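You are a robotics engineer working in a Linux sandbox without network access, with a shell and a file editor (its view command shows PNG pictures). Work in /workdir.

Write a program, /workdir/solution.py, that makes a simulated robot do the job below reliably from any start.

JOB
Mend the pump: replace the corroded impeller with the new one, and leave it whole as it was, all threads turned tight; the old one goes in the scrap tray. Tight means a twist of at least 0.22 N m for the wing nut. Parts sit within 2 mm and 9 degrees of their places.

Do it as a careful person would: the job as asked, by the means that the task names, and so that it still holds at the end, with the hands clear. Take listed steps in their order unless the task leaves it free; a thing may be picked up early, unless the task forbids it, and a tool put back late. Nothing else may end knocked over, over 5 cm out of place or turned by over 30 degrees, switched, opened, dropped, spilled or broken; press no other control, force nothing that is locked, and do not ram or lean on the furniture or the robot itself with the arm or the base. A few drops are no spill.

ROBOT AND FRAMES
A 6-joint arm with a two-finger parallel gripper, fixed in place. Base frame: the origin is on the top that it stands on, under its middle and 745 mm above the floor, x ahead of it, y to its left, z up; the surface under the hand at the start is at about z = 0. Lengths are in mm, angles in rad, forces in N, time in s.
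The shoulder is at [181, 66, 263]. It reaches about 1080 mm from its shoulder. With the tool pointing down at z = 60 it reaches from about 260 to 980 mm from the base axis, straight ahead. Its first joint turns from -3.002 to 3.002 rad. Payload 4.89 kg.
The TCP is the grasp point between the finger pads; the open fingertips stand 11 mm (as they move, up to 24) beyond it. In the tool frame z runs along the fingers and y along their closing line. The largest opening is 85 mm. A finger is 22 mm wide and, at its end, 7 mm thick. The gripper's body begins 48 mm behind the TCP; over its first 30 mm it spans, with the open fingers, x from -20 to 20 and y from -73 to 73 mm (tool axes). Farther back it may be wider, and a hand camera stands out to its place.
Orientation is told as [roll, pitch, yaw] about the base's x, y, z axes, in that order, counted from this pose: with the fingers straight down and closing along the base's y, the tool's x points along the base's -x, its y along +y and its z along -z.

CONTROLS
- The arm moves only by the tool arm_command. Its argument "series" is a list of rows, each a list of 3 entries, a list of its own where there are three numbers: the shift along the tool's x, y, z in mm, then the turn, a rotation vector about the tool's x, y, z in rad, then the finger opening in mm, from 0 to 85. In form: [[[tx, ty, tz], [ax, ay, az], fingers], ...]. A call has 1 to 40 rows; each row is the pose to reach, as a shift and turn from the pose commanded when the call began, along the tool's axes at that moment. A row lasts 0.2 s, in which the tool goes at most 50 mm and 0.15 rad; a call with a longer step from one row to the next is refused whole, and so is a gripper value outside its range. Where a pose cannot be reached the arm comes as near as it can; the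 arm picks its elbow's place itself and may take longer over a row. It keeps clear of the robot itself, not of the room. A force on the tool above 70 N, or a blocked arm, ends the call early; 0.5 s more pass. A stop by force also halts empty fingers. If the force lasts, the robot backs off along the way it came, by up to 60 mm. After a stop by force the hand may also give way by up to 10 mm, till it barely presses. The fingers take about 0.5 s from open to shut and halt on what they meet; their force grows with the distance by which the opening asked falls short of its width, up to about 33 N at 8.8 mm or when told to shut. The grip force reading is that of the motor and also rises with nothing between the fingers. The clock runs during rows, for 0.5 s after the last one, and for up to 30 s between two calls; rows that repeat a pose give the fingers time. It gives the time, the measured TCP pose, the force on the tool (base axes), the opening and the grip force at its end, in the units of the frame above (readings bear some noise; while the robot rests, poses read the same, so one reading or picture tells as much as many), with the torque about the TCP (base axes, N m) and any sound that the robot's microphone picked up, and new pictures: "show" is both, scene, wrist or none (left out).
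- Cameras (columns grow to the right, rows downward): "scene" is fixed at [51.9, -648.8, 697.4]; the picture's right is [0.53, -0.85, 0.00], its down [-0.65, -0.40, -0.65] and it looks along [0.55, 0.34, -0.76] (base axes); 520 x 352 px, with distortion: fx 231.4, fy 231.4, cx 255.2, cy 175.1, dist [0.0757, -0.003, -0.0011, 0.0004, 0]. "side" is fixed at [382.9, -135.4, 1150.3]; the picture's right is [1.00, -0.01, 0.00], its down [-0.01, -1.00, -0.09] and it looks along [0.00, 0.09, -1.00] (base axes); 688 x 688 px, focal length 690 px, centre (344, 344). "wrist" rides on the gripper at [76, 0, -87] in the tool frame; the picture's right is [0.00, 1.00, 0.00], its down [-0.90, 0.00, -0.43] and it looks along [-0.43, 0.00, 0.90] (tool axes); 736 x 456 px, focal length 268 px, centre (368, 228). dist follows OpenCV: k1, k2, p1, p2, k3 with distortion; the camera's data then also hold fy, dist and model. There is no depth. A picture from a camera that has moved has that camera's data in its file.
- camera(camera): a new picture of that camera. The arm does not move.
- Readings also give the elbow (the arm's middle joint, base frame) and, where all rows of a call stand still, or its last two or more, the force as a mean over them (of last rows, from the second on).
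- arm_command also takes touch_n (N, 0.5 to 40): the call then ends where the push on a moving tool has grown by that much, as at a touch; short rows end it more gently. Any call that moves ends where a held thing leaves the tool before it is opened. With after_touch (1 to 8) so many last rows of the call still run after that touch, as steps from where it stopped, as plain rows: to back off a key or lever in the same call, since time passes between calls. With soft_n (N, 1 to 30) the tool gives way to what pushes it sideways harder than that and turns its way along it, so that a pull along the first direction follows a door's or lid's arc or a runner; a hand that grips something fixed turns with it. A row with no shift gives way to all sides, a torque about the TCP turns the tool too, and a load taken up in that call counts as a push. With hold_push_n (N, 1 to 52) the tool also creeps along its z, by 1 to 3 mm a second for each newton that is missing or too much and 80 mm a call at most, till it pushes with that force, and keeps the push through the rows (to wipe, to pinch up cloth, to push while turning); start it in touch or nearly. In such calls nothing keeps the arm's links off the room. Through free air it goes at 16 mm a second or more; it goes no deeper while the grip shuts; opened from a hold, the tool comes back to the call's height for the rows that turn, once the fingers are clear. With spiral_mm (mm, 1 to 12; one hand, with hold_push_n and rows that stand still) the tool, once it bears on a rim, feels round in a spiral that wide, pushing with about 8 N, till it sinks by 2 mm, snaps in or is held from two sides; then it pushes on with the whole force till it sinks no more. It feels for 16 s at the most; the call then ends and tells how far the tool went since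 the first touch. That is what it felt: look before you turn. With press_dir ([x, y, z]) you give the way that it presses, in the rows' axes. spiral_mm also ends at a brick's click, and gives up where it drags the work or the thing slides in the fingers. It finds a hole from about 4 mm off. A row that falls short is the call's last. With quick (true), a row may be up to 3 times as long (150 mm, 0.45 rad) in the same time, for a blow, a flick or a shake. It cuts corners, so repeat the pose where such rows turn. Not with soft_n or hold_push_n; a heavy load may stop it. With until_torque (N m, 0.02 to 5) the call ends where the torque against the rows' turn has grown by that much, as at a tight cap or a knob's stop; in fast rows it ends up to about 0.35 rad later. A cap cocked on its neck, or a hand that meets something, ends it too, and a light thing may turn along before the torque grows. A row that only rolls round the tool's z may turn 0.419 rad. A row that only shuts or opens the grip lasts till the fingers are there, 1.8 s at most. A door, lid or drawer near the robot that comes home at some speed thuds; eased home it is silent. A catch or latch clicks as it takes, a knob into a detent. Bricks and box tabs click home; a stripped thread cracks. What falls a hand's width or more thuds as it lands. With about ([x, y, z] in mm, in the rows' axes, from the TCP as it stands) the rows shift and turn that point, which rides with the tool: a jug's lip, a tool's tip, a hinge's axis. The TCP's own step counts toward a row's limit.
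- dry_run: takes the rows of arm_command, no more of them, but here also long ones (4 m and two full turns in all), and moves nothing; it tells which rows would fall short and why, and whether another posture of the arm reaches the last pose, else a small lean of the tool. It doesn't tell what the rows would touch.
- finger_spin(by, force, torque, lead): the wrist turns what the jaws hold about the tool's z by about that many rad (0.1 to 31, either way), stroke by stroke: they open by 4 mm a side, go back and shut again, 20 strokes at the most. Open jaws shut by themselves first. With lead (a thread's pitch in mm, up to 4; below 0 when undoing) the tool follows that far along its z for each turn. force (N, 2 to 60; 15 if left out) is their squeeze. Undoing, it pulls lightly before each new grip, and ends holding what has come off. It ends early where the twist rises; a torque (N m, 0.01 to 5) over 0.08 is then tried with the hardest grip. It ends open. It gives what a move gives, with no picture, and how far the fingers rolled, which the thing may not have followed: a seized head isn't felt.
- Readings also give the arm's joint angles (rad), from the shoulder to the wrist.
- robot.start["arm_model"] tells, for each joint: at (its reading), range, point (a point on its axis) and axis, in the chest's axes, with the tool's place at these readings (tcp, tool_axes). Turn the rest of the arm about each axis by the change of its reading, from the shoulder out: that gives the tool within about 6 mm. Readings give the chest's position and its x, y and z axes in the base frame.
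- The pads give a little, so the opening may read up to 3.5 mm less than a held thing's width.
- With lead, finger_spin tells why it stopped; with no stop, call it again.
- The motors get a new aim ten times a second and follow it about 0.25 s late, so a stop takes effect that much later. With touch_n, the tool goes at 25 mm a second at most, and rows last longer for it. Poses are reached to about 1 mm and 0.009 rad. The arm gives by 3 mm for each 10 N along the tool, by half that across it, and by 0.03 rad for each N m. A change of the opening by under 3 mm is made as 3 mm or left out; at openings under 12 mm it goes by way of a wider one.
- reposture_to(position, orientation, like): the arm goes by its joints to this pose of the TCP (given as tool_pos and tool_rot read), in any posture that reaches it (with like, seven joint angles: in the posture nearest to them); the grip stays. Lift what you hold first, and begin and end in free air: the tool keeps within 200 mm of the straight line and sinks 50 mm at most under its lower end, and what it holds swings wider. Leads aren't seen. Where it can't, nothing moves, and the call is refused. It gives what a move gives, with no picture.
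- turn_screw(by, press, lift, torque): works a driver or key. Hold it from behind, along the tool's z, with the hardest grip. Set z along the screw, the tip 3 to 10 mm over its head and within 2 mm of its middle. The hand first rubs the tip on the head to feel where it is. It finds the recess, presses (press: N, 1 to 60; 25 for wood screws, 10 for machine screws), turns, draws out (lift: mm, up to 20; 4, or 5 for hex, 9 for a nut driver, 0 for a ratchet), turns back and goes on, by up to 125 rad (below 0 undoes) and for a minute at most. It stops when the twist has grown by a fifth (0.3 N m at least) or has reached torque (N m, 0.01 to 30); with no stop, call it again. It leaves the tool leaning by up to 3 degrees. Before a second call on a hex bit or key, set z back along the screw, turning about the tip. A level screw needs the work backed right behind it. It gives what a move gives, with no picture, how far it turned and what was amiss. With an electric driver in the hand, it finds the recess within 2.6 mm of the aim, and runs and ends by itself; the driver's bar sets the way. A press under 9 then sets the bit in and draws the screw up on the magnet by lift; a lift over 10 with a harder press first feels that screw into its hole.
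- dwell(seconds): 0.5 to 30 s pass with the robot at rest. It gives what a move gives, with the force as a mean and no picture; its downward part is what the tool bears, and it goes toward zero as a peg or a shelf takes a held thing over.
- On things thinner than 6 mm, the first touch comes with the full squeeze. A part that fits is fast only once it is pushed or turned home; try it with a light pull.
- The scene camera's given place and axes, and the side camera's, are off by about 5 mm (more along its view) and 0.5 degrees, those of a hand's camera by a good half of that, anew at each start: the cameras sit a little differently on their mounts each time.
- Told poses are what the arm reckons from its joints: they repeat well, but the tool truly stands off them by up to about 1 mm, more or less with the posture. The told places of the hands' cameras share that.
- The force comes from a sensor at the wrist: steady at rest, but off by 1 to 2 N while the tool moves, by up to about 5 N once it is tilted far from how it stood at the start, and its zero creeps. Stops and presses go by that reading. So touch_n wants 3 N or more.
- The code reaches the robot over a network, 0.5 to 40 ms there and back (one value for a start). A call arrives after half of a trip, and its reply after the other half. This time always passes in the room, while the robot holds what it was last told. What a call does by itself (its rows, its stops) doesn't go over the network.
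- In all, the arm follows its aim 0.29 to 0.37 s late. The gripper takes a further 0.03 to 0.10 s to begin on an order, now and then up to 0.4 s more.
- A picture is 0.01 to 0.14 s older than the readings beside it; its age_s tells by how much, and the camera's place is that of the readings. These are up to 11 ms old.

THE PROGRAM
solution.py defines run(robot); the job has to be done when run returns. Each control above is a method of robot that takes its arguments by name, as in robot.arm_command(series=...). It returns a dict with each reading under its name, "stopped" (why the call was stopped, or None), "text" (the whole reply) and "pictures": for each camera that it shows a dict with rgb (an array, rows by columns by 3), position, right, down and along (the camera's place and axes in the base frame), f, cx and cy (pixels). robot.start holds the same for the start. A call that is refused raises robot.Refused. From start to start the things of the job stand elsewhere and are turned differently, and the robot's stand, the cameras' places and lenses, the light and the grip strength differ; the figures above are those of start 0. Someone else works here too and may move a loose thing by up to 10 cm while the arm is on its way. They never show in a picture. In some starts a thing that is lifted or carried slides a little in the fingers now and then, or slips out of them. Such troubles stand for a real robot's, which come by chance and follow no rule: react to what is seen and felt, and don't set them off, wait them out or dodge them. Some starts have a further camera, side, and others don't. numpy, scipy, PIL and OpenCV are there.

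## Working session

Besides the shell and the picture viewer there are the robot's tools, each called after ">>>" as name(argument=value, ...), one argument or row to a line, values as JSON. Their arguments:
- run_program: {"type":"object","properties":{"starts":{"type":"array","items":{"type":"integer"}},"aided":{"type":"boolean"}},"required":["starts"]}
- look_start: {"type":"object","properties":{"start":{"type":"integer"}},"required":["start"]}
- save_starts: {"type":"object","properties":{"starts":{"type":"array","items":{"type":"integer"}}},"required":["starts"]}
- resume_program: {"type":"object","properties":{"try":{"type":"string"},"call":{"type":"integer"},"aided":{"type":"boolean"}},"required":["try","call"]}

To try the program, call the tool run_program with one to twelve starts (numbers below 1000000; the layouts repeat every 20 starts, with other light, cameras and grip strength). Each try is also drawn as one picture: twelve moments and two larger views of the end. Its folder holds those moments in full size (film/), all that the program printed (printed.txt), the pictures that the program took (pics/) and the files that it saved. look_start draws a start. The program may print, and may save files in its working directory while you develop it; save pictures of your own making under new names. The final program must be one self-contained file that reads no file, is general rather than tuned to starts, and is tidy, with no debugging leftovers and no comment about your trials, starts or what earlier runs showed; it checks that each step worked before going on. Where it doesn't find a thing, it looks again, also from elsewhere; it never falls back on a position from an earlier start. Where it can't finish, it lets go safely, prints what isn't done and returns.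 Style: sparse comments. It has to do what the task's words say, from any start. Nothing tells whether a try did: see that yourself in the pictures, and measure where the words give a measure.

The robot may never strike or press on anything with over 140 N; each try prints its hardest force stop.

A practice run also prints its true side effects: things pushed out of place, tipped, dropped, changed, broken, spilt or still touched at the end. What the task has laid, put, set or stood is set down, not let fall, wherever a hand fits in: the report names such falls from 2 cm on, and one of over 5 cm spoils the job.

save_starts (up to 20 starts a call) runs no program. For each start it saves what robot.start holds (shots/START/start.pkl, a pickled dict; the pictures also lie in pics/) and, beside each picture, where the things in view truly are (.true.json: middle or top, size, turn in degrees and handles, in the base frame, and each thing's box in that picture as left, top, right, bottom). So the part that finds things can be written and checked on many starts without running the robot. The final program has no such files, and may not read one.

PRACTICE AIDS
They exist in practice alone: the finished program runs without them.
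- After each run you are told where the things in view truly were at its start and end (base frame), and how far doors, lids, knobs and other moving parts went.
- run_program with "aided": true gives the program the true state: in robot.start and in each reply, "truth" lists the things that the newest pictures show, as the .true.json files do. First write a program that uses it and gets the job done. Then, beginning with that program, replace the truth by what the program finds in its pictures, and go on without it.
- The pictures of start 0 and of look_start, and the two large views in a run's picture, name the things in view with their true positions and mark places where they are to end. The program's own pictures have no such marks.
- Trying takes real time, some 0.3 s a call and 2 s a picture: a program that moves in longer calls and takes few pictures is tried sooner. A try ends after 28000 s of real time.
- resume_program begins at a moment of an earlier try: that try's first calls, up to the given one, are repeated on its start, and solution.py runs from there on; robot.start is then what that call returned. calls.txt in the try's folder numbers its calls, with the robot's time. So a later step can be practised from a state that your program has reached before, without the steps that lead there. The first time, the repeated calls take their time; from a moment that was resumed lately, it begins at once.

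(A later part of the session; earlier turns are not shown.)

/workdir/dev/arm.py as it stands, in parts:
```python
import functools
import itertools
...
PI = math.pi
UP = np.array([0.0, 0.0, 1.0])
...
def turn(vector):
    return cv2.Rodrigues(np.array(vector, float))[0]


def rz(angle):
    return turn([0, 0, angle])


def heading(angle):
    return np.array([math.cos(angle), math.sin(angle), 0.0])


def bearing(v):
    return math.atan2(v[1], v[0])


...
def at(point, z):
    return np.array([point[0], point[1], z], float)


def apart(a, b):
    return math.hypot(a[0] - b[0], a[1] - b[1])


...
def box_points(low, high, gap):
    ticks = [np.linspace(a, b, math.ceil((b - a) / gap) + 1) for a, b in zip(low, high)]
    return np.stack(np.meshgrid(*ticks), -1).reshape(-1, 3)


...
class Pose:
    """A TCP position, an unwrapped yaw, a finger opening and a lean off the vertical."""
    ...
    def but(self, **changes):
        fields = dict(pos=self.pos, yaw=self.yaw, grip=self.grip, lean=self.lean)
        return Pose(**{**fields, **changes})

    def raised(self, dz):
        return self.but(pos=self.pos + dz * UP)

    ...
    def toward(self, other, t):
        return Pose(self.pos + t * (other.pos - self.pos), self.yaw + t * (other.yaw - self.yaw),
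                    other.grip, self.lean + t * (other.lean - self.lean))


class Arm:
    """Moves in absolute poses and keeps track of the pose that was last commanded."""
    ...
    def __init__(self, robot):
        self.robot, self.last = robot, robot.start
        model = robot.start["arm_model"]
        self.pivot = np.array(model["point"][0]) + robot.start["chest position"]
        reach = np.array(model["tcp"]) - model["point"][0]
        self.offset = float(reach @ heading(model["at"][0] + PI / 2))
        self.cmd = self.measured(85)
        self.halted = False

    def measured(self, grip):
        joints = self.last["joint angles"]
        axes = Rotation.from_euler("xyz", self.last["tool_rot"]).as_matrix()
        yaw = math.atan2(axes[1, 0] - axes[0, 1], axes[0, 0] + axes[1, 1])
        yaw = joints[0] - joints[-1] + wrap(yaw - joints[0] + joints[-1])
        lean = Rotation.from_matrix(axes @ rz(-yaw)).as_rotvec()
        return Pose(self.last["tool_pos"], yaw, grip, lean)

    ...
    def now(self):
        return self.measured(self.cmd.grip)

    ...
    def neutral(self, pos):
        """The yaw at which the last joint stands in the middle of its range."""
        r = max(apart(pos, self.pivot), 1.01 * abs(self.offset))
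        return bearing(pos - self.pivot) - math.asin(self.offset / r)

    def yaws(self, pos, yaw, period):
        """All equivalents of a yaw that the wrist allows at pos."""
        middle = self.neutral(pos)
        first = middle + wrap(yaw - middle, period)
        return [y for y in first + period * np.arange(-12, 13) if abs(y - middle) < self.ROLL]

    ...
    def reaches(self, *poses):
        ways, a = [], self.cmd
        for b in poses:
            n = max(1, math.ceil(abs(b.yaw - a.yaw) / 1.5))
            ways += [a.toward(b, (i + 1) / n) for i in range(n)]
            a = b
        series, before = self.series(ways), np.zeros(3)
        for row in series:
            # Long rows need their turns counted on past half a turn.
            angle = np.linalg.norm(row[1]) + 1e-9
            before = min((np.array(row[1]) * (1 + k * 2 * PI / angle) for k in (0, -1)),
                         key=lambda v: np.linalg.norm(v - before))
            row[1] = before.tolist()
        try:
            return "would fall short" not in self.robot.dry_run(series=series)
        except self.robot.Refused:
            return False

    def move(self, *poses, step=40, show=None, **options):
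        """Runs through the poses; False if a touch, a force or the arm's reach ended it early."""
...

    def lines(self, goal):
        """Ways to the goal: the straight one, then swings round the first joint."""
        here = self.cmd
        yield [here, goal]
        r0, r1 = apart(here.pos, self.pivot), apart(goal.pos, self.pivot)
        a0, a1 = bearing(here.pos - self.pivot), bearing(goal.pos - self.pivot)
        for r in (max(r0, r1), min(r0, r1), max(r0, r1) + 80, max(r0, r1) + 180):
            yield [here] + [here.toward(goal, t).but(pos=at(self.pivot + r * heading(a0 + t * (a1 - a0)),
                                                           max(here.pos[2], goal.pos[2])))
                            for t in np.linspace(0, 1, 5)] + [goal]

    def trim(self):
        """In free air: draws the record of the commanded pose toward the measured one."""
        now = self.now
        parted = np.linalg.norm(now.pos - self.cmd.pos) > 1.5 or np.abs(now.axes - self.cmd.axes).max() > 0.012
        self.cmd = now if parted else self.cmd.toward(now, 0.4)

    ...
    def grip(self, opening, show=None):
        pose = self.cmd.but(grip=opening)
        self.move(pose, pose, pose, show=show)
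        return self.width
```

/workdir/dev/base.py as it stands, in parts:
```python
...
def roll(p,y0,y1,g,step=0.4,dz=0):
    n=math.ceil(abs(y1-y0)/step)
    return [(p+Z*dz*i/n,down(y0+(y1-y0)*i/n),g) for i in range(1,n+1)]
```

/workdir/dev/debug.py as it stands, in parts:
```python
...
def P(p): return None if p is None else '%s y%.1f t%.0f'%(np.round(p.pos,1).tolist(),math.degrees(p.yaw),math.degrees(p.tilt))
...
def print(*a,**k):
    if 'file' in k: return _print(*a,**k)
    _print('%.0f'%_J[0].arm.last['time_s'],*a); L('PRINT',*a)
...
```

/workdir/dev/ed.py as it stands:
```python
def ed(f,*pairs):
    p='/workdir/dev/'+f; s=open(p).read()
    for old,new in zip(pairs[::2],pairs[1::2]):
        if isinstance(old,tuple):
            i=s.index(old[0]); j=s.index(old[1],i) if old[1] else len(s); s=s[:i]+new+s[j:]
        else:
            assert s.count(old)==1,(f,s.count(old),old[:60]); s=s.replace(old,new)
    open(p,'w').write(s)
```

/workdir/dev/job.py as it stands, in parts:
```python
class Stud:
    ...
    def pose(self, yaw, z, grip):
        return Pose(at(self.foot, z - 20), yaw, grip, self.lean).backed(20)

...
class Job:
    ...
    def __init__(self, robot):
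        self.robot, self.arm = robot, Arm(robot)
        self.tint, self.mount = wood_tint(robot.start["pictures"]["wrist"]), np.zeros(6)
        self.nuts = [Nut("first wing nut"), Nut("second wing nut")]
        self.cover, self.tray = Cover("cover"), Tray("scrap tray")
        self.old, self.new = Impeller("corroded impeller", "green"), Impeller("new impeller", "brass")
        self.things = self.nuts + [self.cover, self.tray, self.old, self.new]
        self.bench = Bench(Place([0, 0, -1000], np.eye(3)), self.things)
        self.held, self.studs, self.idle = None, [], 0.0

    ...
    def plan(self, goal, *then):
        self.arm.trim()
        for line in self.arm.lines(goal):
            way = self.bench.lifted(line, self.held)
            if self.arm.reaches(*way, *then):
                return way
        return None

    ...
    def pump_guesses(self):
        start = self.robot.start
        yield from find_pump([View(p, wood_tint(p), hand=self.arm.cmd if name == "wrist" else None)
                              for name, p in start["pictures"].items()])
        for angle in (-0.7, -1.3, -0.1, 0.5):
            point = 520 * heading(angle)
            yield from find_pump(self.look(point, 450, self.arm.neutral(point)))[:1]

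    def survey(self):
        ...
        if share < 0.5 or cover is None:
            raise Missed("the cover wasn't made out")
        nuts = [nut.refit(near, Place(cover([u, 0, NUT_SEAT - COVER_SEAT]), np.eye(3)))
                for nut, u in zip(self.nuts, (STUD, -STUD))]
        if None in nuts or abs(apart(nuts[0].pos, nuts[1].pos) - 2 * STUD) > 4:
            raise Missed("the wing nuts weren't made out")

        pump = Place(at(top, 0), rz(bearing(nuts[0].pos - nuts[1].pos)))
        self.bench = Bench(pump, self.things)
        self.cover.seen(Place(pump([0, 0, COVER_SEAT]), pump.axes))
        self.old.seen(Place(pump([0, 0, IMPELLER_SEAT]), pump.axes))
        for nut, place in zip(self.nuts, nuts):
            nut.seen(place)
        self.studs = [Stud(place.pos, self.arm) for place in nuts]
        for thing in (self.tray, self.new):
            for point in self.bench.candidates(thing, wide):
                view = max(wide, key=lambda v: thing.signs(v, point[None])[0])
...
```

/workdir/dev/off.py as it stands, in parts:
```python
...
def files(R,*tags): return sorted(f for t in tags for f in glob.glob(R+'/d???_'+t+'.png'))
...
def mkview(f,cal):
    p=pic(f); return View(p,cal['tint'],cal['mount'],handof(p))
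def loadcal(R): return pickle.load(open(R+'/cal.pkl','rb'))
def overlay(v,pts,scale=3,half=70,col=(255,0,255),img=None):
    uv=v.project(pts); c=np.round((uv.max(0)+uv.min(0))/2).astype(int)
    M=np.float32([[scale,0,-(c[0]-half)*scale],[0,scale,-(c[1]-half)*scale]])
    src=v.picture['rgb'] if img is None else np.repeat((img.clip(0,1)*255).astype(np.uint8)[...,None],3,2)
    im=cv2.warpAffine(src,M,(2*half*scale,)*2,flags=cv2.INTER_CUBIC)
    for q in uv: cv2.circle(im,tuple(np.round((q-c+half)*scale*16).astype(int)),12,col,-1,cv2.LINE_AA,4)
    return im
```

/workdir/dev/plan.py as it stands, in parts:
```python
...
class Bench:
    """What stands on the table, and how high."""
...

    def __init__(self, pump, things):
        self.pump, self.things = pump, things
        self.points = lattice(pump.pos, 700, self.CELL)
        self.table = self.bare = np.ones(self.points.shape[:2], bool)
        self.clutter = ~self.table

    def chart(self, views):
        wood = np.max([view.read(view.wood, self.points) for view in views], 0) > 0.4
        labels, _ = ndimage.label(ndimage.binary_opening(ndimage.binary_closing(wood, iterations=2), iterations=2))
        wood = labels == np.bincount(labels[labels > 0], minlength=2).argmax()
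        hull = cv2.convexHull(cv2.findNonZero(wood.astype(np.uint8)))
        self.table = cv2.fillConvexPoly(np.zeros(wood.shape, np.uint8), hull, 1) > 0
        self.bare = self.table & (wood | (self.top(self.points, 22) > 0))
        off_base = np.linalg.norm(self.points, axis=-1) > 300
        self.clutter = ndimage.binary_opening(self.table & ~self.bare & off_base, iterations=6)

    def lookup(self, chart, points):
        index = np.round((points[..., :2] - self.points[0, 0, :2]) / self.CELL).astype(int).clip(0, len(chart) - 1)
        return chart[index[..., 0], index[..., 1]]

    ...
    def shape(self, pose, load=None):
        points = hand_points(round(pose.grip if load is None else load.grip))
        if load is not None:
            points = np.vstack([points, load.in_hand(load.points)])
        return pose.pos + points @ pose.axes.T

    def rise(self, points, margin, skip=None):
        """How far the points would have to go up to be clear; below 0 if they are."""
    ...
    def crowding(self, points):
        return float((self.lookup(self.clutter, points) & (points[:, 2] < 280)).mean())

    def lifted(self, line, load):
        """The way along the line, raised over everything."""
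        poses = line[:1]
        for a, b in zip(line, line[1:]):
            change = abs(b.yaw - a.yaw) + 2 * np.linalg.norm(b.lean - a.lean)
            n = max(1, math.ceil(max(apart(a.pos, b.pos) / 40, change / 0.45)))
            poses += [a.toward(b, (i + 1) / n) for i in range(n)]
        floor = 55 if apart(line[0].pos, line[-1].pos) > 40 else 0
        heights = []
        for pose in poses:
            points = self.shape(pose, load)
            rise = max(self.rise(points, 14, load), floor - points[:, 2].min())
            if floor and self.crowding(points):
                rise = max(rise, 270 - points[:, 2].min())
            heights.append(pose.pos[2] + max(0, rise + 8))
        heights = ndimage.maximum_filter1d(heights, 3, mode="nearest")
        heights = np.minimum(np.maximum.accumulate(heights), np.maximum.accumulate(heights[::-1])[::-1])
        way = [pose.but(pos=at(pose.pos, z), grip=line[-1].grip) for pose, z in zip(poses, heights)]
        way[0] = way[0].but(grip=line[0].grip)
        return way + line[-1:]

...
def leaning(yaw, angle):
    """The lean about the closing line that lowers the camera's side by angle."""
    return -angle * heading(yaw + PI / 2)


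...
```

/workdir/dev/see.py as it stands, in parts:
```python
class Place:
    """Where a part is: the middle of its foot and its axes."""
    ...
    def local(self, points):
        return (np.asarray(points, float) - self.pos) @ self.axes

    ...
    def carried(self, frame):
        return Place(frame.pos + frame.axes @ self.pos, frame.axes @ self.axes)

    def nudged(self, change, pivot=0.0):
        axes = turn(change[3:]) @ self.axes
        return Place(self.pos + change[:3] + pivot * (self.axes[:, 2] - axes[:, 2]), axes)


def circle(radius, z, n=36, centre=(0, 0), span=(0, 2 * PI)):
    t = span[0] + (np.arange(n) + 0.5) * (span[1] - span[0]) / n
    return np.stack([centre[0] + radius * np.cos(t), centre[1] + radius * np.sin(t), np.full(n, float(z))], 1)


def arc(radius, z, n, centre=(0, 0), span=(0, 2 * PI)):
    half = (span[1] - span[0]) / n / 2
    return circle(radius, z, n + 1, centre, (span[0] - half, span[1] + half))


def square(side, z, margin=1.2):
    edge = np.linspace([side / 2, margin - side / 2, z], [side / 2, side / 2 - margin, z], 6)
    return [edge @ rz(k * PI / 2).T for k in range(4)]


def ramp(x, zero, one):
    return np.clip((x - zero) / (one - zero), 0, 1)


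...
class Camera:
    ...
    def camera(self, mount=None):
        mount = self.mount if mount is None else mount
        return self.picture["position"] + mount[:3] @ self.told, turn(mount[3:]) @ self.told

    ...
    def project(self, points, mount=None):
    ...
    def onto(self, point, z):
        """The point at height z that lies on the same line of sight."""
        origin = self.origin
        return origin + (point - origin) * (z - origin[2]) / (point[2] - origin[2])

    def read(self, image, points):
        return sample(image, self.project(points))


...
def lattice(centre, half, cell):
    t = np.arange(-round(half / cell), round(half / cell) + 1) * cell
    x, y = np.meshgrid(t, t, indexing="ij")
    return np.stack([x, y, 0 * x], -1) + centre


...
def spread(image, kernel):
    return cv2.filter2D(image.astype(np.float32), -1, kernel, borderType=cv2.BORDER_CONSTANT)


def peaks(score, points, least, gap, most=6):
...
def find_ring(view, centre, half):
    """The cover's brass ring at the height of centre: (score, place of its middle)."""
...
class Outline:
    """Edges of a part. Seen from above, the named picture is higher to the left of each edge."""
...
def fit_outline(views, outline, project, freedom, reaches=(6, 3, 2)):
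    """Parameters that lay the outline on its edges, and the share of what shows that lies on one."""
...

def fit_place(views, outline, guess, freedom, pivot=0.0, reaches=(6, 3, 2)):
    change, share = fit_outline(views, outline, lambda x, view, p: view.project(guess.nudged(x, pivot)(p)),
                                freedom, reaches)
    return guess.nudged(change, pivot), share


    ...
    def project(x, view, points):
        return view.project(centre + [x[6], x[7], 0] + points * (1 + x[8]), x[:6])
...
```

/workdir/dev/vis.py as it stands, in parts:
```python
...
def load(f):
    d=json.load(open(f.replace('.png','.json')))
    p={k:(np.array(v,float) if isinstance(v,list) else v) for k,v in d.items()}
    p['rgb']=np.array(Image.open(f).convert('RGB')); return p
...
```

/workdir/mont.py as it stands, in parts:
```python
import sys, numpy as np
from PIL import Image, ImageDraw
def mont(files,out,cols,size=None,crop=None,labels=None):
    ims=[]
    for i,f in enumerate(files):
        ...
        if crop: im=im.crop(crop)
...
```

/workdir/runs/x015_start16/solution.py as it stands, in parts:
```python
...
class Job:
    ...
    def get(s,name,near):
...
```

View /tmp/a.png

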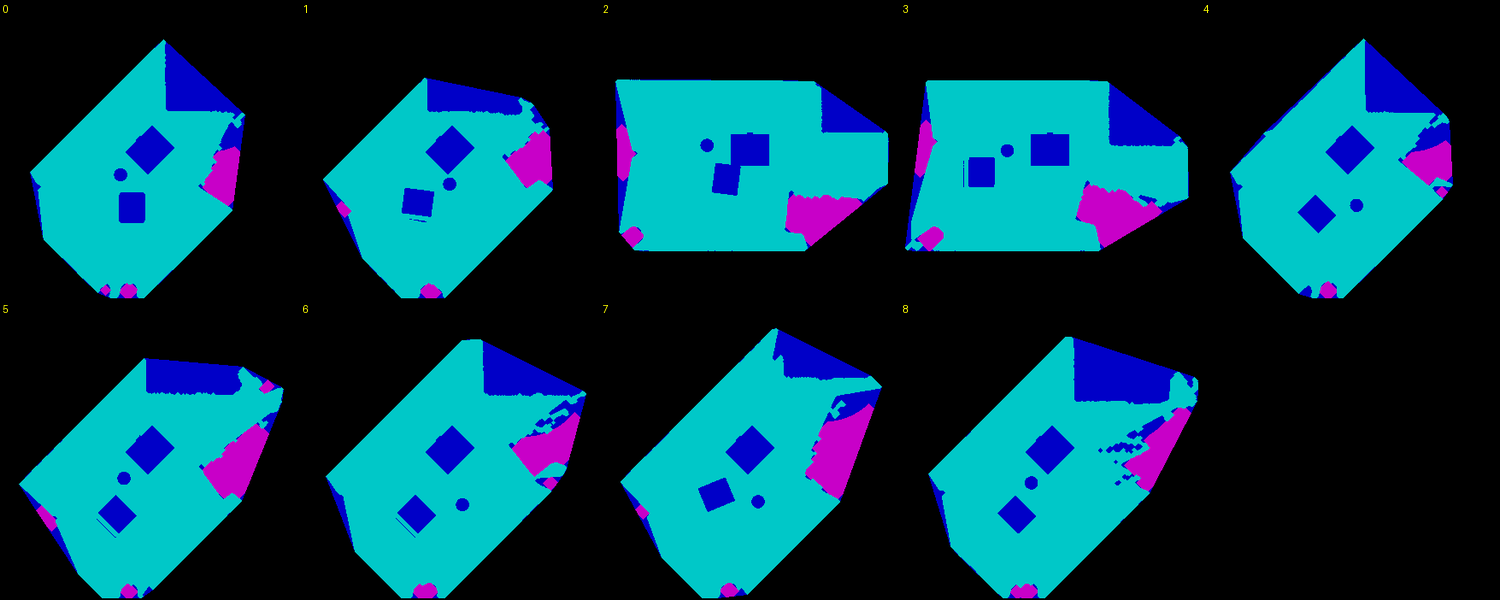

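```bash
cd /workdir/dev && cp -r . ../dev_bak1 && python3 - <<'E'
from ed import ed
ed('arm.py',
('        model = robot.start["arm_model"]','        self.cmd = self.measured(85)'),'''        model = robot.start["arm_model"]
        self.pivot = np.array(model["point"][0]) + robot.start["chest position"]
        joints = np.array(model["point"] + [model["tcp"]]) - model["point"][0]
        ahead, aside, up = (joints @ rz(model["at"][0])).T
        self.offset, self.forearm_offset = aside[-1], aside[4]
        self.upper_arm, self.forearm = np.hypot(np.diff(ahead), np.diff(up))[2:4]
        last_axis = np.array(model["axis"][-1])
        self.hand_length = (joints[-1] - joints[5]) @ last_axis
        self.wrist_length = np.linalg.norm(joints[-1] - joints[5] - self.hand_length * last_axis)
''',
'''    def yaws(self''','''    def links(self, pose):
        """The middle line of the wrist and the forearm, with the elbow up."""
        axis = pose.axes[:, 2]
        wrist = pose.pos - self.hand_length * axis
        side = heading(self.neutral(wrist) + PI / 2)
        link = np.cross(side, axis)
        knuckle = wrist + self.wrist_length * link / (np.linalg.norm(link) + 1e-9)
        end = knuckle + (self.forearm_offset - self.offset) * side
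        back = self.pivot + self.forearm_offset * side - end
        far = np.linalg.norm(back)
        bend = math.acos(np.clip((far ** 2 + self.forearm ** 2 - self.upper_arm ** 2) / (2 * far * self.forearm), -1, 1))
        elbow = end + turn(bend * side) @ back * self.forearm / far
        return np.vstack([np.linspace(wrist, knuckle, 3), np.linspace(knuckle, end, 4)[1:],
                          np.linspace(end, elbow, 10)[1:]])

    def yaws(self''',
('    def lines(self','    def trim(self'),'''    def lines(self, goal):
        """Ways to the goal: the straight one, then swings round the first joint. A leaning tool travels upright."""
        here = self.cmd
        far = np.linalg.norm(here.axes - goal.axes) > 0.5 or apart(here.pos, goal.pos) > 60
        a, b = (p.but(lean=(0, 0, 0)) if far and np.linalg.norm(p.lean) > 0.2 else p for p in (here, goal))
        yield [here, a, b, goal]
        r0, r1 = apart(a.pos, self.pivot), apart(b.pos, self.pivot)
        a0, a1 = bearing(a.pos - self.pivot), bearing(b.pos - self.pivot)
        swing = np.clip(a1 - a0, -0.5, 0.5)
        for r, dz in ((r0, 0), (r0, 30), (r0 + 15, 60), (r1, 0), (max(r0, r1) + 80, 0)):
            yield [here, a] + [a.toward(b, t / 2).but(pos=at(self.pivot + r * heading(a0 + t * swing), a.pos[2] + dz))
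                               for t in (0, 0.5, 1)] + [b, goal]

''',
'''        try:
            return "would fall short" not in self.robot.dry_run(series=series)
''','''        if len(series) > 40:
            series = [series[round(i)] for i in np.linspace(0, len(series) - 1, 40)]
        try:
            return "would fall short" not in self.robot.dry_run(series=series)
''')
ed('plan.py',
'''    def __init__(self, pump, things):
        self.pump, self.things = pump, things
''','''    LINK = 66 * np.vstack([circle(1, 0, 6), circle(0.7, -0.7, 4), -UP])

    def __init__(self, pump, things, arm):
        self.pump, self.things, self.arm = pump, things, arm
        self.wall = math.inf
''',
('        hull = cv2.convexHull(cv2.findNonZero','        self.bare = self.table & (wood'),'''        flat = self.pump.local(self.points)[..., :2]
        low, high = flat[wood].min(0), flat[wood].max(0)
        self.table = ((flat >= low) & (flat <= high)).all(-1)
        self.wall = high[1]
''',
'''        return pose.pos + points @ pose.axes.T

''','''        links = self.arm.links(pose)[:, None] + self.LINK
        return np.vstack([pose.pos + points @ pose.axes.T, links.reshape(-1, 3)])

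    def walled(self, points):
        """The pump's outlet faces the open front; the table's back edge is taken for a wall."""
        return self.pump.local(points)[:, 1].max() > self.wall - 15

''',
'''        return float((self.lookup(self.clutter, points) & (points[:, 2] < 280)).mean())''',
'''        return float((self.lookup(self.clutter, points) & (points[:, 2] < 280)).mean())''',
'''            n = max(1, math.ceil(max(apart(a.pos, b.pos) / 40, change / 0.45)))
            poses += [a.toward(b, (i + 1) / n) for i in range(n)]
        floor''','''            n = math.ceil(max(np.linalg.norm(a.pos - b.pos) / 40, change / 0.45))
            poses += [a.toward(b, (i + 1) / n) for i in range(n)]
        floor''',
'''            points = self.shape(pose, load)
            rise = max(''','''            points = self.shape(pose, load)
            if self.walled(points):
                return None
            rise = max(''')
ed('job.py','Bench(Place([0, 0, -1000], np.eye(3)), self.things)','Bench(Place([0, 0, -1000], np.eye(3)), self.things, self.arm)',
'Bench(pump, self.things)','Bench(pump, self.things, self.arm)',
'            if self.arm.reaches(*way, *then):','            if way and self.arm.reaches(*way, *then):',
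'for angle in (-0.7, -1.3, -0.1, 0.5):\n            point = 520 * heading(angle)','for angle in (-1.2, -0.7, -0.2):\n            point = 440 * heading(angle)')
E
cat > t6.py <<'E'
from off import *
class R: pass
for s in (0,3,16,17):
    r=R(); r.start=pickle.load(open('/workdir/shots/%d/start.pkl'%s,'rb')); a=Arm(r)
    L=a.links(a.cmd); print(a.offset,a.forearm_offset,a.upper_arm,a.forearm,a.hand_length,a.wrist_length,L[-1],r.start['elbow'],L[[0,2,5]].round().tolist())
print(a.links(Pose([448,-554,74],2.79,30,leaning(2.79,-1.22)))[[0,2,5]])
E
python3 t6.py; grep -n "" ../runs/022_start5/calls.txt | sed -n 96,104p
```

```text
134.0582302246438 6.954253787571385 425.0786476013862 391.9934993362188 242.03385 99.94550887543556 [ 50.3   32.31 686.9 ] [50.0, 31.9, 687.0] [[393.0, -333.0, 611.0], [345.0, -245.0, 611.0], [234.0, -306.0, 611.0]]
134.1087096055823 6.988207081229041 425.0516569522457 392.0426888051945 242.04128999999998 99.98714508725098 [ -7.45  57.21 678.89] [-7.1, 57.1, 678.9] [[460.0, -123.0, 605.0], [379.0, -64.0, 605.0], [305.0, -168.0, 605.0]]
134.11964234517845 7.089282486937067 425.062380538115 392.0150554231498 241.99718999999996 100.0049232426279 [-143.75 -252.59  537.43] [-144.1, -253.0, 536.9] [[-348.0, -693.0, 671.0], [-284.0, -616.0, 671.0], [-381.0, -534.0, 671.0]]
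133.8884879448838 6.935634174734822 425.0753425170472 391.97428541903423 242.07732000000001 99.98425721019682 [ 58.21 -39.51 686.3 ] [58.2, -39.0, 686.1] [[75.0, -547.0, 683.0], [97.0, -450.0, 683.0], [-27.0, -422.0, 683.0]]
[[ 234.57 -475.71  157.19]
 [ 229.04 -410.48   81.62]
 [ 102.55 -421.2    81.62]]
96:96 343.3 s arm_command
97:97 343.7 s dry_run
98:98 345.7 s arm_command
99:99 348.2 s dwell
100:100 348.3 s dry_run
101:101 353.2 s arm_command
102:102 353.3 s dry_run
103:103 358.1 s arm_command
104:104 358.2 s dry_run
```

```bash
cd /workdir && sed -i 's/LINK = 66 \* np.vstack(\[circle(1, 0, 6), circle(0.7, -0.7, 4), -UP\])/LINK = np.vstack([circle(70, 0, 6), circle(55, -62, 5), -86 * UP])/' dev/plan.py && cat > dev/e7.py <<'E'

from PIL import Image
def leaning(yaw, angle): return -angle * heading(yaw + PI / 2)
def run(robot):
    arm=Arm(robot); np.set_printoptions(precision=1,suppress=True); k=[0]
    def rep(t):
        r=arm.last; o=[o for o in r.get('truth',[]) if o['name']=='pump cover']
        print(t,arm.now.pos,'w',r['width'],'F',arm.force,'T',r['torque'],(r['stopped'] or '')[:40],[(q['centre'],q['yaw'],q['tilt']) for q in o])
        if r.get('pictures'):
            for c,p in r['pictures'].items(): Image.fromarray(p['rgb']).save('x%02d_%s.png'%(k[0],c))
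            k[0]+=1
    lug=np.array([586.5,-229.1,47]); yaw=math.radians(-57)
    p=Pose(lug+[0,0,24-8],yaw,44)
    arm.move(arm.cmd.but(grip=44),p.but(pos=at(lug,240)),p.raised(30),p.raised(30),show='both'); rep('over')
    arm.move(p,p,step=5,touch_n=5); arm.grip(0,show='both'); rep('grip')
    for dz,dx in ((8,0),(25,2),(50,10),(80,30),(110,50),(140,60)):
        q=p.but(pos=p.pos+dz*UP-dx*heading(yaw),grip=0); arm.move(q,q,q,step=6,show='both'); rep('up%d'%dz)
    q=q.but(pos=at(q.pos,330)); arm.move(q,step=15)
    q=q.but(pos=[400,-560,330]); arm.move(q,q,step=20,show='both'); rep('there')
    for a in (0.4,0.8,1.2,0.8,0.4,0,-0.4,-0.8):
        r=q.but(lean=leaning(yaw,a)); arm.move(r,r,r,show='both'); rep('lean%.1f'%a)
E
cat dev/arm.py dev/e7.py > solution.py
```

```text
(no output)
```

>>> resume_program(
  try="022_start5",
  call=99,
  aided=true,
)

```text
start 5: the program ran to its end; ended at 397 s after 19 calls; force stops 0; side effects: tp cover is still touched; picture: runs/023_start5/film.png
truly, at the start (base frame, mm): new impeller middle [675.0, -307.0, 13.0], turned -150.0 degrees; pump cover middle [422.0, -356.0, 176.0], turned -45.0 degrees; wing nut middle [385.0, -297.0, 171.0], turned -45.0 degrees; wing nut middle [481.0, -393.0, 171.0], turned -45.0 degrees; corroded impeller middle [433.0, -345.0, 165.0], turned -45.0 degrees; scrap tray inside top [643.0, -502.0, 4.0], turned 25.0 degrees
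truly, at the end (base frame, mm): new impeller middle [675.0, -307.0, 13.0], turned -150.0 degrees; pump cover middle [375.0, -543.0, 246.0], turned -14.0 degrees; wing nut middle [192.0, -354.0, 11.0], turned -90.0 degrees; wing nut middle [481.0, -583.0, 11.0], turned -65.0 degrees; corroded impeller middle [433.0, -346.0, 165.0], turned -45.0 degrees; scrap tray inside top [643.0, -502.0, 4.0], turned 25.0 degrees; scrap tray middle [643.0, -502.0, 14.0], turned 25.0 degrees
over [ 586.2 -229.2   92.4] w 43.9 F [-0.2 -0.8 -0.2] T [0.11, -0.03, 0.02]  [([562.0, -164.0, 26.0], -57.0, 180)]
grip [ 586.4 -229.4   62.8] w 24.1 F [ 0.1 -0.6  0. ] T [0.11, -0.02, 0.02]  [([562.0, -164.0, 26.0], -57.0, 180)]
up8 [ 586.  -229.5   69.3] w 24.1 F [-0.4  0.3 -3.2] T [0.04, -0.05, -0.01]  [([562.0, -165.0, 27.0], -57.0, 175)]
up25 [ 585.2 -227.7   87.8] w 24.1 F [-0.3  0.3 -3.1] T [0.0, 0.02, 0.01]  [([565.0, -170.0, 31.0], -57.0, 162)]
up50 [ 580.9 -220.9  112.1] w 24.1 F [ 0.3 -0.2 -4.5] T [0.01, -0.03, -0.04]  [([570.0, -177.0, 37.0], -56.0, 142)]
up80 [ 570.  -204.4  142.3] w 24.1 F [ 0.5 -0.7 -4.7] T [0.03, 0.04, 0.0]  [([569.0, -177.0, 57.0], -55.0, 124)]
up110 [ 559.4 -187.4  172.5] w 24.1 F [ 0.1 -0.8 -4.9] T [0.03, -0.02, -0.01]  [([564.0, -171.0, 84.0], -53.0, 114)]
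up140 [ 553.8 -179.2  202.6] w 24.1 F [-0.1 -0.6 -5.4] T [0.04, -0.07, 0.0]  [([559.0, -163.0, 114.0], -52.0, 113)]
there [ 399.4 -559.9  330.1] w 24.1 F [ 0.  -0.8 -4.9] T [0.06, 0.0, 0.0]  [([412.0, -547.0, 241.0], -62.0, 108)]
lean0.4 [ 400.2 -560.   330.6] w 24.1 F [ 2.1 -0.8 -5.2] T [0.06, 0.29, -0.08]  [([431.0, -576.0, 246.0], 147.0, 86)]
lean0.8 [ 399.7 -559.8  330. ] w 24.1 F [ 3.7  0.5 -4.2] T [0.04, 0.41, -0.32]  [([427.0, -574.0, 247.0], -53.0, 95)]
lean1.2 [ 399.5 -559.8  330.6] w 24.1 F [ 4.9  0.9 -4. ] T [0.03, 0.26, -0.58]  [([429.0, -578.0, 255.0], -48.0, 94)]
lean0.8 [ 399.7 -559.6  330.1] w 24.1 F [ 3.9 -0.4 -6.5] T [-0.07, 0.35, -0.34]  [([417.0, -559.0, 247.0], -54.0, 109)]
lean0.4 [ 399.7 -559.7  330.3] w 24.1 F [ 2.  -0.3 -6. ] T [0.03, 0.25, -0.08]  [([419.0, -566.0, 241.0], -37.0, 98)]
lean0.0 [ 399.9 -559.7  330.3] w 23.7 F [-0.1 -0.2 -5.3] T [0.05, -0.01, 0.01]  [([404.0, -547.0, 240.0], -45.0, 111)]
lean-0.4 [ 399.4 -559.6  330.2] w 22.4 F [-1.7  0.  -3.9] T [0.07, -0.33, -0.1]  [([388.0, -554.0, 239.0], -9.0, 107)]
lean-0.8 [ 400.2 -560.7  330.5] w 22.0 F [-3.  -0.1 -2.8] T [-0.13, -0.54, -0.28]  [([375.0, -543.0, 246.0], -14.0, 116)]
```

```bash
cd /workdir && python3 - <<'E'
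from mont import mont
R='runs/023_start5/'
mont([R+'x%02d_wrist.png'%i for i in (1,3,5,7,8,9,11,14,16)],'/tmp/a.png',3,size=(490,304))
E
```

```text
(no output)
```

View /tmp/a.png

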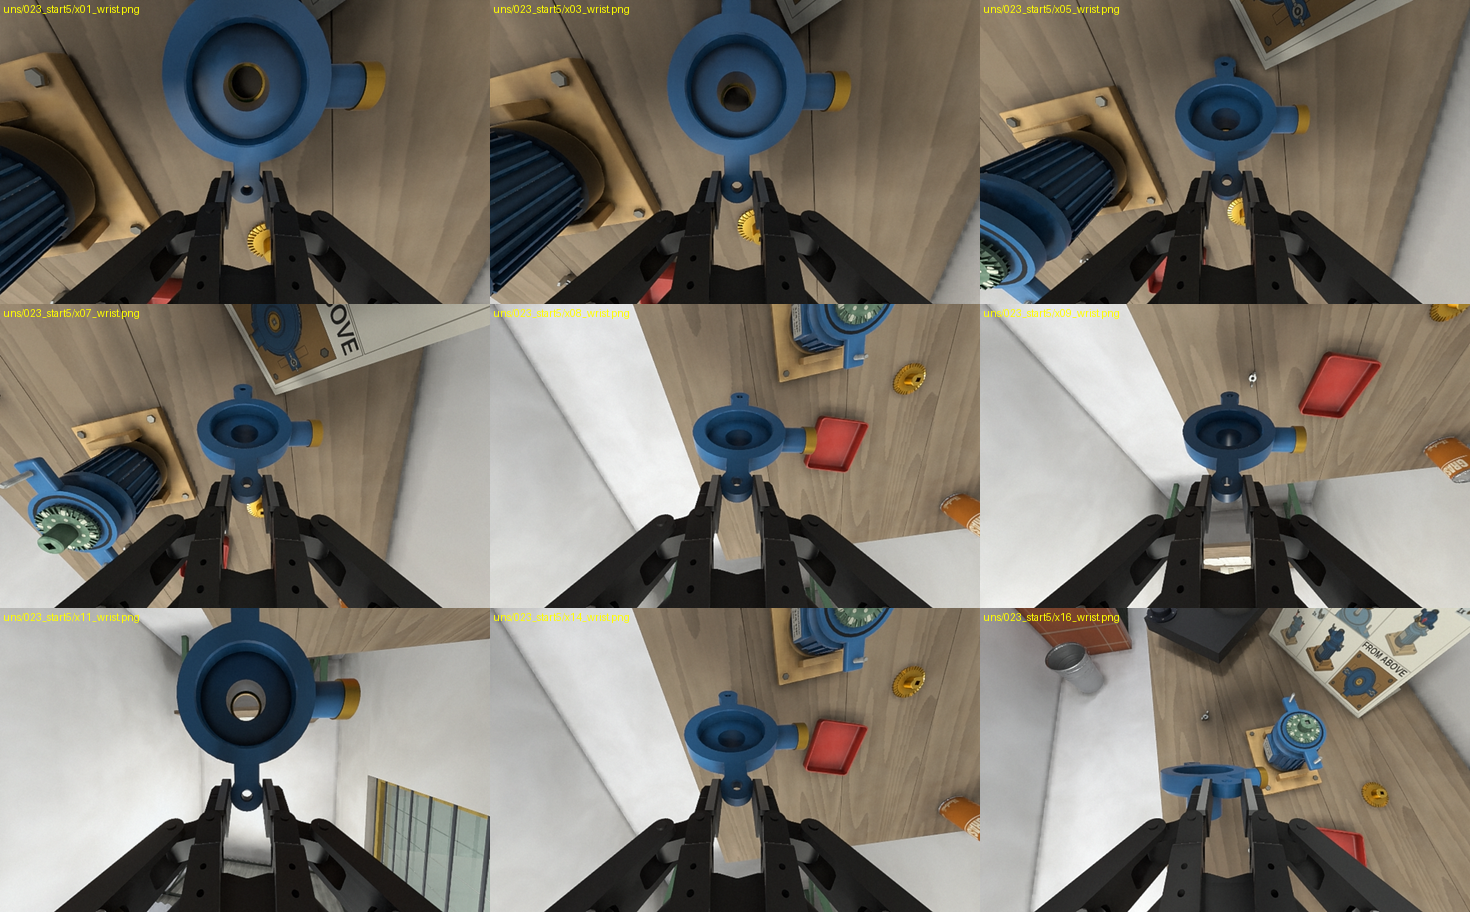

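```bash
cd /workdir
cat > dev/parts.py <<'E'


def nut_faces():
    """The wing nut as quads that run anticlockwise seen from outside."""
    quads = []
    section = [(7.5, 0), (7.3, 11), (3.6, 11), (3.6, 0)]
    for low, high in zip(section, section[1:] + section[:1]):
        a, b = circle(*low, 16), circle(*high, 16)
        quads += list(np.stack([a, np.roll(a, -1, 0), np.roll(b, -1, 0), b], 1))
    wing = np.array([(7, 0, 1.5), (16, 0, 9), (17, 0, 19), (13.5, 0, 22), (9, 0, 20), (6, 0, 11)], float)
    a, b = wing - [0, 2, 0], wing + [0, 2, 0]
    sides = [a[[0, 1, 2, 3]], a[[0, 3, 4, 5]], b[[3, 2, 1, 0]], b[[5, 4, 3, 0]]]
    sides += list(np.stack([b, np.roll(b, -1, 0), np.roll(a, -1, 0), a], 1)[:5])
    quads = np.array(quads + sides + [q * [-1, -1, 1] for q in sides])
    normals = np.cross(quads[:, 2] - quads[:, 0], quads[:, 3] - quads[:, 1])
    return quads, normals / np.linalg.norm(normals, axis=1)[:, None]


def drum(radius, low, high, centre=(0, 0)):
    return np.vstack([circle(radius, z, 10 + int(radius / 3), centre) for z in (low, high)])


def attitudes(spins):
    return [rz(a) @ turn([tilt, 0, 0]) @ rz(spin - a) for tilt in np.radians([0, 25, 50, 72, 92, 115, 135, 158, 180])
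            for a in np.linspace(0, 2 * PI, 1 + int(17 * math.sin(tilt)), endpoint=False) for spin in spins]


def best_yaw(foot, period, score):
    return max((Place(foot, rz(yaw)) for yaw in np.arange(0, period, 0.02)), key=score)


class Patch:
    """The part of a picture round a thing, for comparing with drawings of it."""

    def __init__(self, thing, view, point):
        self.thing, self.view, self.zoom = thing, view, min(1.0, 25 / thing.radius)
        self.scale = self.zoom * view.picture["f"] / max(60.0, (point - view.origin) @ view.camera()[1][2])
        self.unit = self.scale * thing.radius
        half = int(1.82 * self.unit) + 3
        self.corner, self.size = np.round(self.zoom * view.project(point)) - half, (2 * half + 1,) * 2
        warp = np.float32([[self.zoom, 0, -self.corner[0]], [0, self.zoom, -self.corner[1]]])
        self.shown, self.clear = (cv2.warpAffine(cv2.GaussianBlur(m, (0, 0), 0.6 / self.zoom - 0.5), warp, self.size)
                                  for m in (thing.material(view), view.clear))

    def draw(self, place):
        canvas = np.zeros(3 * np.array(self.size), np.uint8)
        self.thing.paint(canvas, place, self.view.origin, lambda points: np.round(
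            ((self.zoom * self.view.project(points) - self.corner) * 3 + 1) * 16).astype(np.int32))
        small = cv2.resize(canvas, self.size, interpolation=cv2.INTER_AREA)
        return cv2.GaussianBlur(small.astype(np.float32) / 255, (0, 0), 0.8)

    def likeness(self, place):
        drawn = self.draw(place)
        weight = self.clear * cv2.GaussianBlur(drawn, (0, 0), 0.18 * self.unit).clip(0, 0.02)
        total = weight.sum() + 1e-6
        a, b = (m - (m * weight).sum() / total for m in (drawn, self.shown))
        return float((a * b * weight).sum() / math.sqrt((a * a * weight).sum() * (b * b * weight).sum() + 1e-9))

    def slide(self, place):
        """The best likeness for any small shift of the drawing, and that shift in space."""
        reach = int(0.59 * self.unit) + 1
        drawn = self.draw(place)[reach:-reach, reach:-reach]
        _, best, _, (u, v) = cv2.minMaxLoc(cv2.matchTemplate(self.shown, drawn, cv2.TM_CCOEFF_NORMED))
        return best, np.array([u - reach, v - reach, 0]) @ self.view.camera()[1] / self.scale


class Thing:
    """solids are rounded boxes (x, y, half x, half y, radius, top) about the middle of its foot."""

    def __init__(self, name):
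        self.name, self.place, self.lost = name, None, True

    def seen(self, place):
        self.place, self.lost = place, False

    @property
    def centre(self):
        return self.place([0, 0, self.middle])

    @property
    def body(self):
        return self.place, self.solids

    def signs(self, view, points):
        """How well a patch of its material, within a ring free of it, stands at each point."""
        image, score = self.material(view), np.zeros(points.shape[:-1])
        some = view.read(cv2.blur(image, (9, 9)), points) > 0.1
        near, (inner, outer) = points[some][:, None], self.blob
        core = np.vstack([circle(inner, 0, 12), circle(0.65 * inner, 0, 6)])
        score[some] = view.read(image, near + core).mean(-1) - view.read(image, near + circle(outer, 0, 16)).mean(-1)
        return score.clip(0)


Handle = collections.namedtuple("Handle", "yaws pinch depth width askew cost loose", defaults=(0.0, False))


class Part(Thing):
    """A thing to be carried. hold, opening and width belong to its plain grasp; righting is the greatest
    tilt at which it can be set down to end upright. A Handle is another way to grip it: yaws, the pinched
    point, the pads' depth, the width, the range of angles between tool and axis, and whether it swings."""

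    def __init__(self, name):
        super().__init__(name)
        self.grasp, self.in_hand, self.grip, self.blocked = None, None, 0.0, []

    @property
    def body(self):
        if self.place.tilt < 0.1:
            return self.place, self.solids
        top = self.place(self.points)[:, 2].max()
        return Place(at(self.centre, 0), np.eye(3)), [(0, 0, 0, 0, self.radius, top)]

    def plain_yaws(self):
        return self.place.yaw, PI

    def match(self, views, centre, attitudes, free, tries=1):
        """The place at which drawings of it look most like the pictures, and their likeness."""
        views = [view for view in views if view.read(view.clear, centre + circle(8, 0, 8)).mean() > 0.7] or views
        patches = [Patch(self, view, centre) for view in views]
        steps = np.diag([math.sqrt(self.radius / 17)] * 3 + [0.08] * 3)[free]

        def about(point, axes):
            return Place(point - self.middle * axes[:, 2], axes)

        def rough(axes):
            scores, shifts = zip(*(patch.slide(about(centre, axes)) for patch in patches))
            points = [centre + s if 2 in free else v.onto(centre + s, centre[2]) for v, s in zip(views, shifts)]
            return about(np.mean(points, 0), axes), np.mean(scores)

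        def polish(guess):
            def unlikeness(x):
                return -np.mean([patch.likeness(guess.nudged(x @ steps, self.middle)) for patch in patches])
            simplex = np.vstack([np.zeros(len(free)), np.eye(len(free))])
            result = optimize.minimize(unlikeness, simplex[0], method="Nelder-Mead",
                                       options=dict(initial_simplex=simplex, xatol=0.04, fatol=1e-3, maxfev=500))
            return guess.nudged(result.x @ steps, self.middle), -result.fun

        guesses = sorted(map(rough, attitudes), key=lambda r: -r[1])[:tries]
        return max((polish(guess) for guess, _ in guesses), key=lambda r: r[1])

    def refit(self, views, place):
        """Its place if it has at most been shifted and turned on its level, else None."""
        turns = np.arange(0, PI if place.tilt < 0.1 else 2 * PI, PI / 12)
        place, score = self.match(views, place([0, 0, self.middle]), [rz(a) @ place.axes for a in turns], [0, 1, 5])
        return place if score > 0.68 else None

    def examine(self, views, centre, floor):
        """Its place in any attitude near centre, or None; floor gives the height of what is under a point."""
        reach = np.full(3, 12 + 0.7 * self.radius)
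        points = centre + box_points(-reach, reach, reach[0] / 10)
        points = points[points[:, 2] > 4]
        centre = points[np.prod([self.signs(view, points) for view in views], 0).argmax()]
        place, score = self.match(views, centre, attitudes(self.spins), list(range(6)), 8)
        centre = place([0, 0, self.middle])
        level = floor(centre)
        flat, flat_score = self.match(views, at(centre, level + self.middle), [rz(a) for a in self.spins], [0, 1, 5])
        low = place(self.points)[:, 2].min()
        if flat_score > score - 0.02:
            place = flat
        elif place.tilt < 0.14:
            place = Place(at(centre, centre[2] - self.middle), rz(place.yaw))
        elif low < level + 3 < 25:
            place = Place(place.pos + (level - low) * UP, place.axes)
        return place if score > 0.72 else None


class Nut(Part):
    quads, normals = nut_faces()
    solids, points = [(0, 0, 0, 0, 18, 22)], np.unique(quads.reshape(-1, 3), axis=0)
    radius, middle, blob, spins = 17, 9.0, (6.5, 27), np.arange(8) * PI / 8
    hold, opening, width, righting = 36.0, 22, 4, 0.5

    def material(self, view):
        return view.steel

    def paint(self, canvas, place, eye, pixels):
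        """Steel looks grey where it mirrors the room, not the table."""
        quads, normals = place(self.quads), self.normals @ place.axes.T
        sight = quads.mean(1) - eye
        far = np.linalg.norm(sight, axis=1)
        facing = (sight * normals).sum(1) / far
        shade = 0.25 + 0.75 * ramp(sight[:, 2] / far - 2 * facing * normals[:, 2], -0.45, 0.15)
        corners = pixels(quads)
        for i in np.argsort(-far):
            if facing[i] < 0:
                cv2.fillConvexPoly(canvas, corners[i], int(255 * shade[i]), cv2.LINE_8, 4)

    def handles(self):
        x, y = self.place.axes[:, 0], self.place.axes[:, 1]
        if abs(y[2]) < 0.65:
            yield Handle(bearing(y) + PI / 2 + np.array([0, -0.3, 0.3, -0.6, 0.6]), (0, 0, 6.5), 4, 15, (0, 2.3))
        if abs(x[2]) < 0.45:
            yield Handle([bearing(x) + PI / 2], (0, 0, 14), 4 + 17 * abs(x[2]), 33, (0, 2.3), 0.5)


ON_A_LEVEL = (5, 5, 0.01, 1e-4, 1e-4, 0.2)


class Round(Part):
    """A part made of convex pieces, with a round neck to grip."""

    def paint(self, canvas, place, eye, pixels):
        for piece in self.pieces:
            cv2.fillConvexPoly(canvas, cv2.convexHull(pixels(place(piece))), 255, cv2.LINE_8, 4)

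    def level_yaws(self):
        """The yaws at which the fingers close square to its axis."""
        axis = self.place.axes[:, 2]
        return np.arange(12) * PI / 12 if abs(axis[2]) > 0.985 else [bearing(axis)]

    def refit(self, views, place):
        if place.tilt > 0.1:
            return super().refit(views, place)
        guess = self.rough(views, place)
        if guess is not None:
            place, share = fit_place(views, self.edges, guess, ON_A_LEVEL, self.reaches)
            return place if share > self.least else None


class Cover(Round):
    solids = [(0, 0, 0, 0, 47, 30), (0, 0, 0, 0, 20, 52), (0, 0, 68, 0, 12, 10), (0, -62, 15, 20, 0, 31)]
    pieces = [drum(47, 0, 28), drum(20, 28, 52), np.vstack([drum(12, 0, 10, (u, 0)) for u in (-68, 68)]),
              drum(14, 40, 78, (0, 16)) @ turn([-PI / 2, 0, 0])]
    points = np.vstack(pieces)
    edges = Outline(("warmth", arc(14.8, 52, 40)), ("warmth", arc(12.2, 9.7, 24, (68, 0), (2.1, -2.1))),
                    ("warmth", arc(12.2, 9.7, 24, (-68, 0), (PI + 2.1, PI - 2.1))))
    radius, middle, blob, spins = 82, 27.0, (38, 100), np.arange(16) * PI / 8
    hold, opening, width, righting = 54.0, 64, 40, 0.42
    reaches, least, play = (6, 3, 2), 0.45, (3, 0.2, 3, 0.005, 0.005, 0.1)
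    twist = None

    def material(self, view):
        return np.maximum(view.blue, view.brass)

    def plain_yaws(self):
        """Once it has come off the pump, it is gripped from the side that served there."""
        return (self.place.yaw, PI) if self.twist is None else (self.place.yaw + self.twist, 2 * PI)

    def handles(self):
        v = self.place.axes[:, 1]
        if self.place.tilt < 2.2:
            yield Handle(self.level_yaws(), (0, 0, 43), 9, 40, (0, 0.8))
        elif abs(v[2]) < 0.4:
            for u in (-68, 68):
                yield Handle([bearing(v) + PI / 2], (u, 0, 5), 15, 24, (2.2, PI), loose=True)

    def rough(self, views, before):
        score, top = find_ring(views[0], before([0, 0, 52]), 45)
        if score < 0.12:
            return None
        lugs = np.vstack([circle(7, 10, 8, (u, 0)) for u in (-68, -55, 55, 68)])
        beside = np.array([(u, v, 10) for u in (-68, -60, 60, 68) for v in (-19, 19)])
        outlet = np.array([(u, v, 27) for u in (-6, 0, 6) for v in (-73, -78)])
        return best_yaw(top - 52 * UP, 2 * PI, lambda place: 0.15 * math.cos(place.yaw - before.yaw) + sum(
            2 * view.read(view.blue, place(lugs)).mean() - view.read(view.blue, place(beside)).mean()
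            + view.read(view.brass, place(outlet)).mean() for view in views))


class Impeller(Round):
    solids = [(0, 0, 0, 0, 31, 10), (0, 0, 0, 0, 12, 25)]
    pieces = [np.vstack([drum(31, 0, 4), circle(24, 10, 18)]), drum(12, 0, 25)]
    points = np.vstack(pieces)
    radius, middle, blob, spins = 31, 6.0, (22, 40), [0.0]
    hold, opening, width, righting = 35.5, 46, 24, 1.8
    reaches, least, play = (4, 2, 1.5), 0.3, (0.12, 0.05, 3, 0.005, 0.005, 0.1)

    def __init__(self, name, colour):
        super().__init__(name)
        self.colour = colour
        rim = (colour, arc(31.2, 4, 40))
        self.rim, self.edges = Outline(rim), Outline(rim, *[("light", edge[::-1]) for edge in square(8.2, 24.4)])

    def material(self, view):
        return cv2.morphologyEx(getattr(view, self.colour), cv2.MORPH_CLOSE, np.ones((7, 7), np.uint8))

    def plain_yaws(self):
        return self.place.yaw, PI / 8

    def handles(self):
        if self.place.tilt < 1.2:
            yield Handle(self.level_yaws(), (0, 0, 19), 5, 24, (0, 0.6))
        else:
            yield Handle(self.level_yaws(), (0, 0, 2), 10, 62, (0, PI))

    def rough(self, views, before):
        view = views[0]
        points = lattice(before([0, 0, self.middle]), 40, 1.5)
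        best = peaks(ndimage.gaussian_filter(self.signs(view, points), 3), points, 0.3, 200)
        if not best:
            return None
        guess = Place(at(best[0][1], before.pos[2]), np.eye(3))
        foot = fit_place([view], self.rim, guess, ON_A_LEVEL, (12, 6, 3))[0].pos
        inside, outside = (np.vstack(square(side, 24.4, side / 2 - 3.2)) for side in (6.2, 10.4))
        return best_yaw(foot, PI / 2, lambda place: (
            view.read(view.light, place(outside)) - view.read(view.light, place(inside))).mean())


class Tray(Thing):
    solids = [(0, 0, 57, 67, 0, 4)] + [(s * 55, 0, 0, 65, 5, 28) for s in (-1, 1)] + [
        (0, s * 65, 55, 0, 5, 28) for s in (-1, 1)]
    radius, middle, blob = 85, 20.0, (48, 100)

    def material(self, view):
        return view.red

    def refit(self, views, place):
        points = lattice(at(place.pos, 26), 190, 3)
        red = np.mean([view.read(view.red, points) for view in views], 0)
        best = (0.0, None)
        for yaw in np.arange(24) * PI / 24:
            beyond = (np.abs(lattice(np.zeros(3), 105, 3) @ rz(yaw))[..., :2] - [57, 67]).max(-1)
            inside, outside = (beyond > -18) & (beyond < 0), (beyond > 0) & (beyond < 15)
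            score = spread(red, (inside / inside.sum() - outside / outside.sum()).astype(np.float32))
            if score.max() > best[0]:
                best = (score.max(), Place(at(points.reshape(-1, 3)[score.argmax()], 0), rz(yaw)))
        return best[1] if best[0] > 0.5 else None

    def examine(self, views, centre, floor):
        return self.refit(views, Place(centre, np.eye(3)))
E
cd dev && python3 - <<'E'
from ed import ed
ed('arm.py','import functools','import collections\nimport functools')
ed('see.py','def fit_place(views, outline, guess, freedom, pivot=0.0, reaches=(6, 3, 2)):\n    change, share = fit_outline(views, outline, lambda x, view, p: view.project(guess.nudged(x, pivot)(p)),\n                                freedom, reaches)\n    return guess.nudged(change, pivot), share',
'def fit_place(views, outline, guess, freedom, reaches):\n    change, share = fit_outline(views, outline, lambda x, view, p: view.project(guess.nudged(x)(p)), freedom, reaches)\n    return guess.nudged(change), share')
E
cat > t6.py <<'E'
from off import *
R='/workdir/runs/022_start5'; cal=loadcal(R)
V=[mkview(f,cal) for f in files(R,'look_closely') if int(f.split('/d0')[1][:2])in(23,24)]+[mkview(R+'/d028_look_round.png',cal)]
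c=Cover('c'); t=time.time()
p=c.examine(V,np.array([560,-166,28.]),lambda q:0); print(p.pos,p.axes,math.degrees(p.tilt),time.time()-t)
ims=[]
for v in V:
    ims.append(overlay(v,p(c.points),1.3,190)); P=Patch(c,v,p([0,0,27])); print(P.likeness(p))
    ims.append(cv2.resize((np.dstack([P.shown,P.draw(p),P.clear*.3])*255).astype(np.uint8),(494,494)))
mont(ims,'/tmp/a.png',3)
E
python3 t6.py
```

```text
[ 548.7 -173.1   53. ] [[ 0.54 -0.84  0.05]
 [-0.84 -0.54 -0.03]
 [ 0.05 -0.02 -1.  ]] 176.8905055646072 13.552891969680786Traceback (most recent call last):
  File "/workdir/dev/t6.py", line 8, in <module>
    ims.append(overlay(v,p(c.points),1.3,190)); P=Patch(c,v,p([0,0,27])); print(P.likeness(p))
               ~~~~~~~^^^^^^^^^^^^^^^^^^^^^^^
  File "/workdir/dev/off.py", line 30, in overlay
    im=cv2.warpAffine(src,M,(2*half*scale,)*2,flags=cv2.INTER_CUBIC)
cv2.error: OpenCV(4.12.0) :-1: error: (-5:Bad argument) in function 'warpAffine'
> Overload resolution failed:
>  - Can't parse 'dsize'. Sequence item with index 0 has a wrong type
>  - Can't parse 'dsize'. Sequence item with index 0 has a wrong type
```

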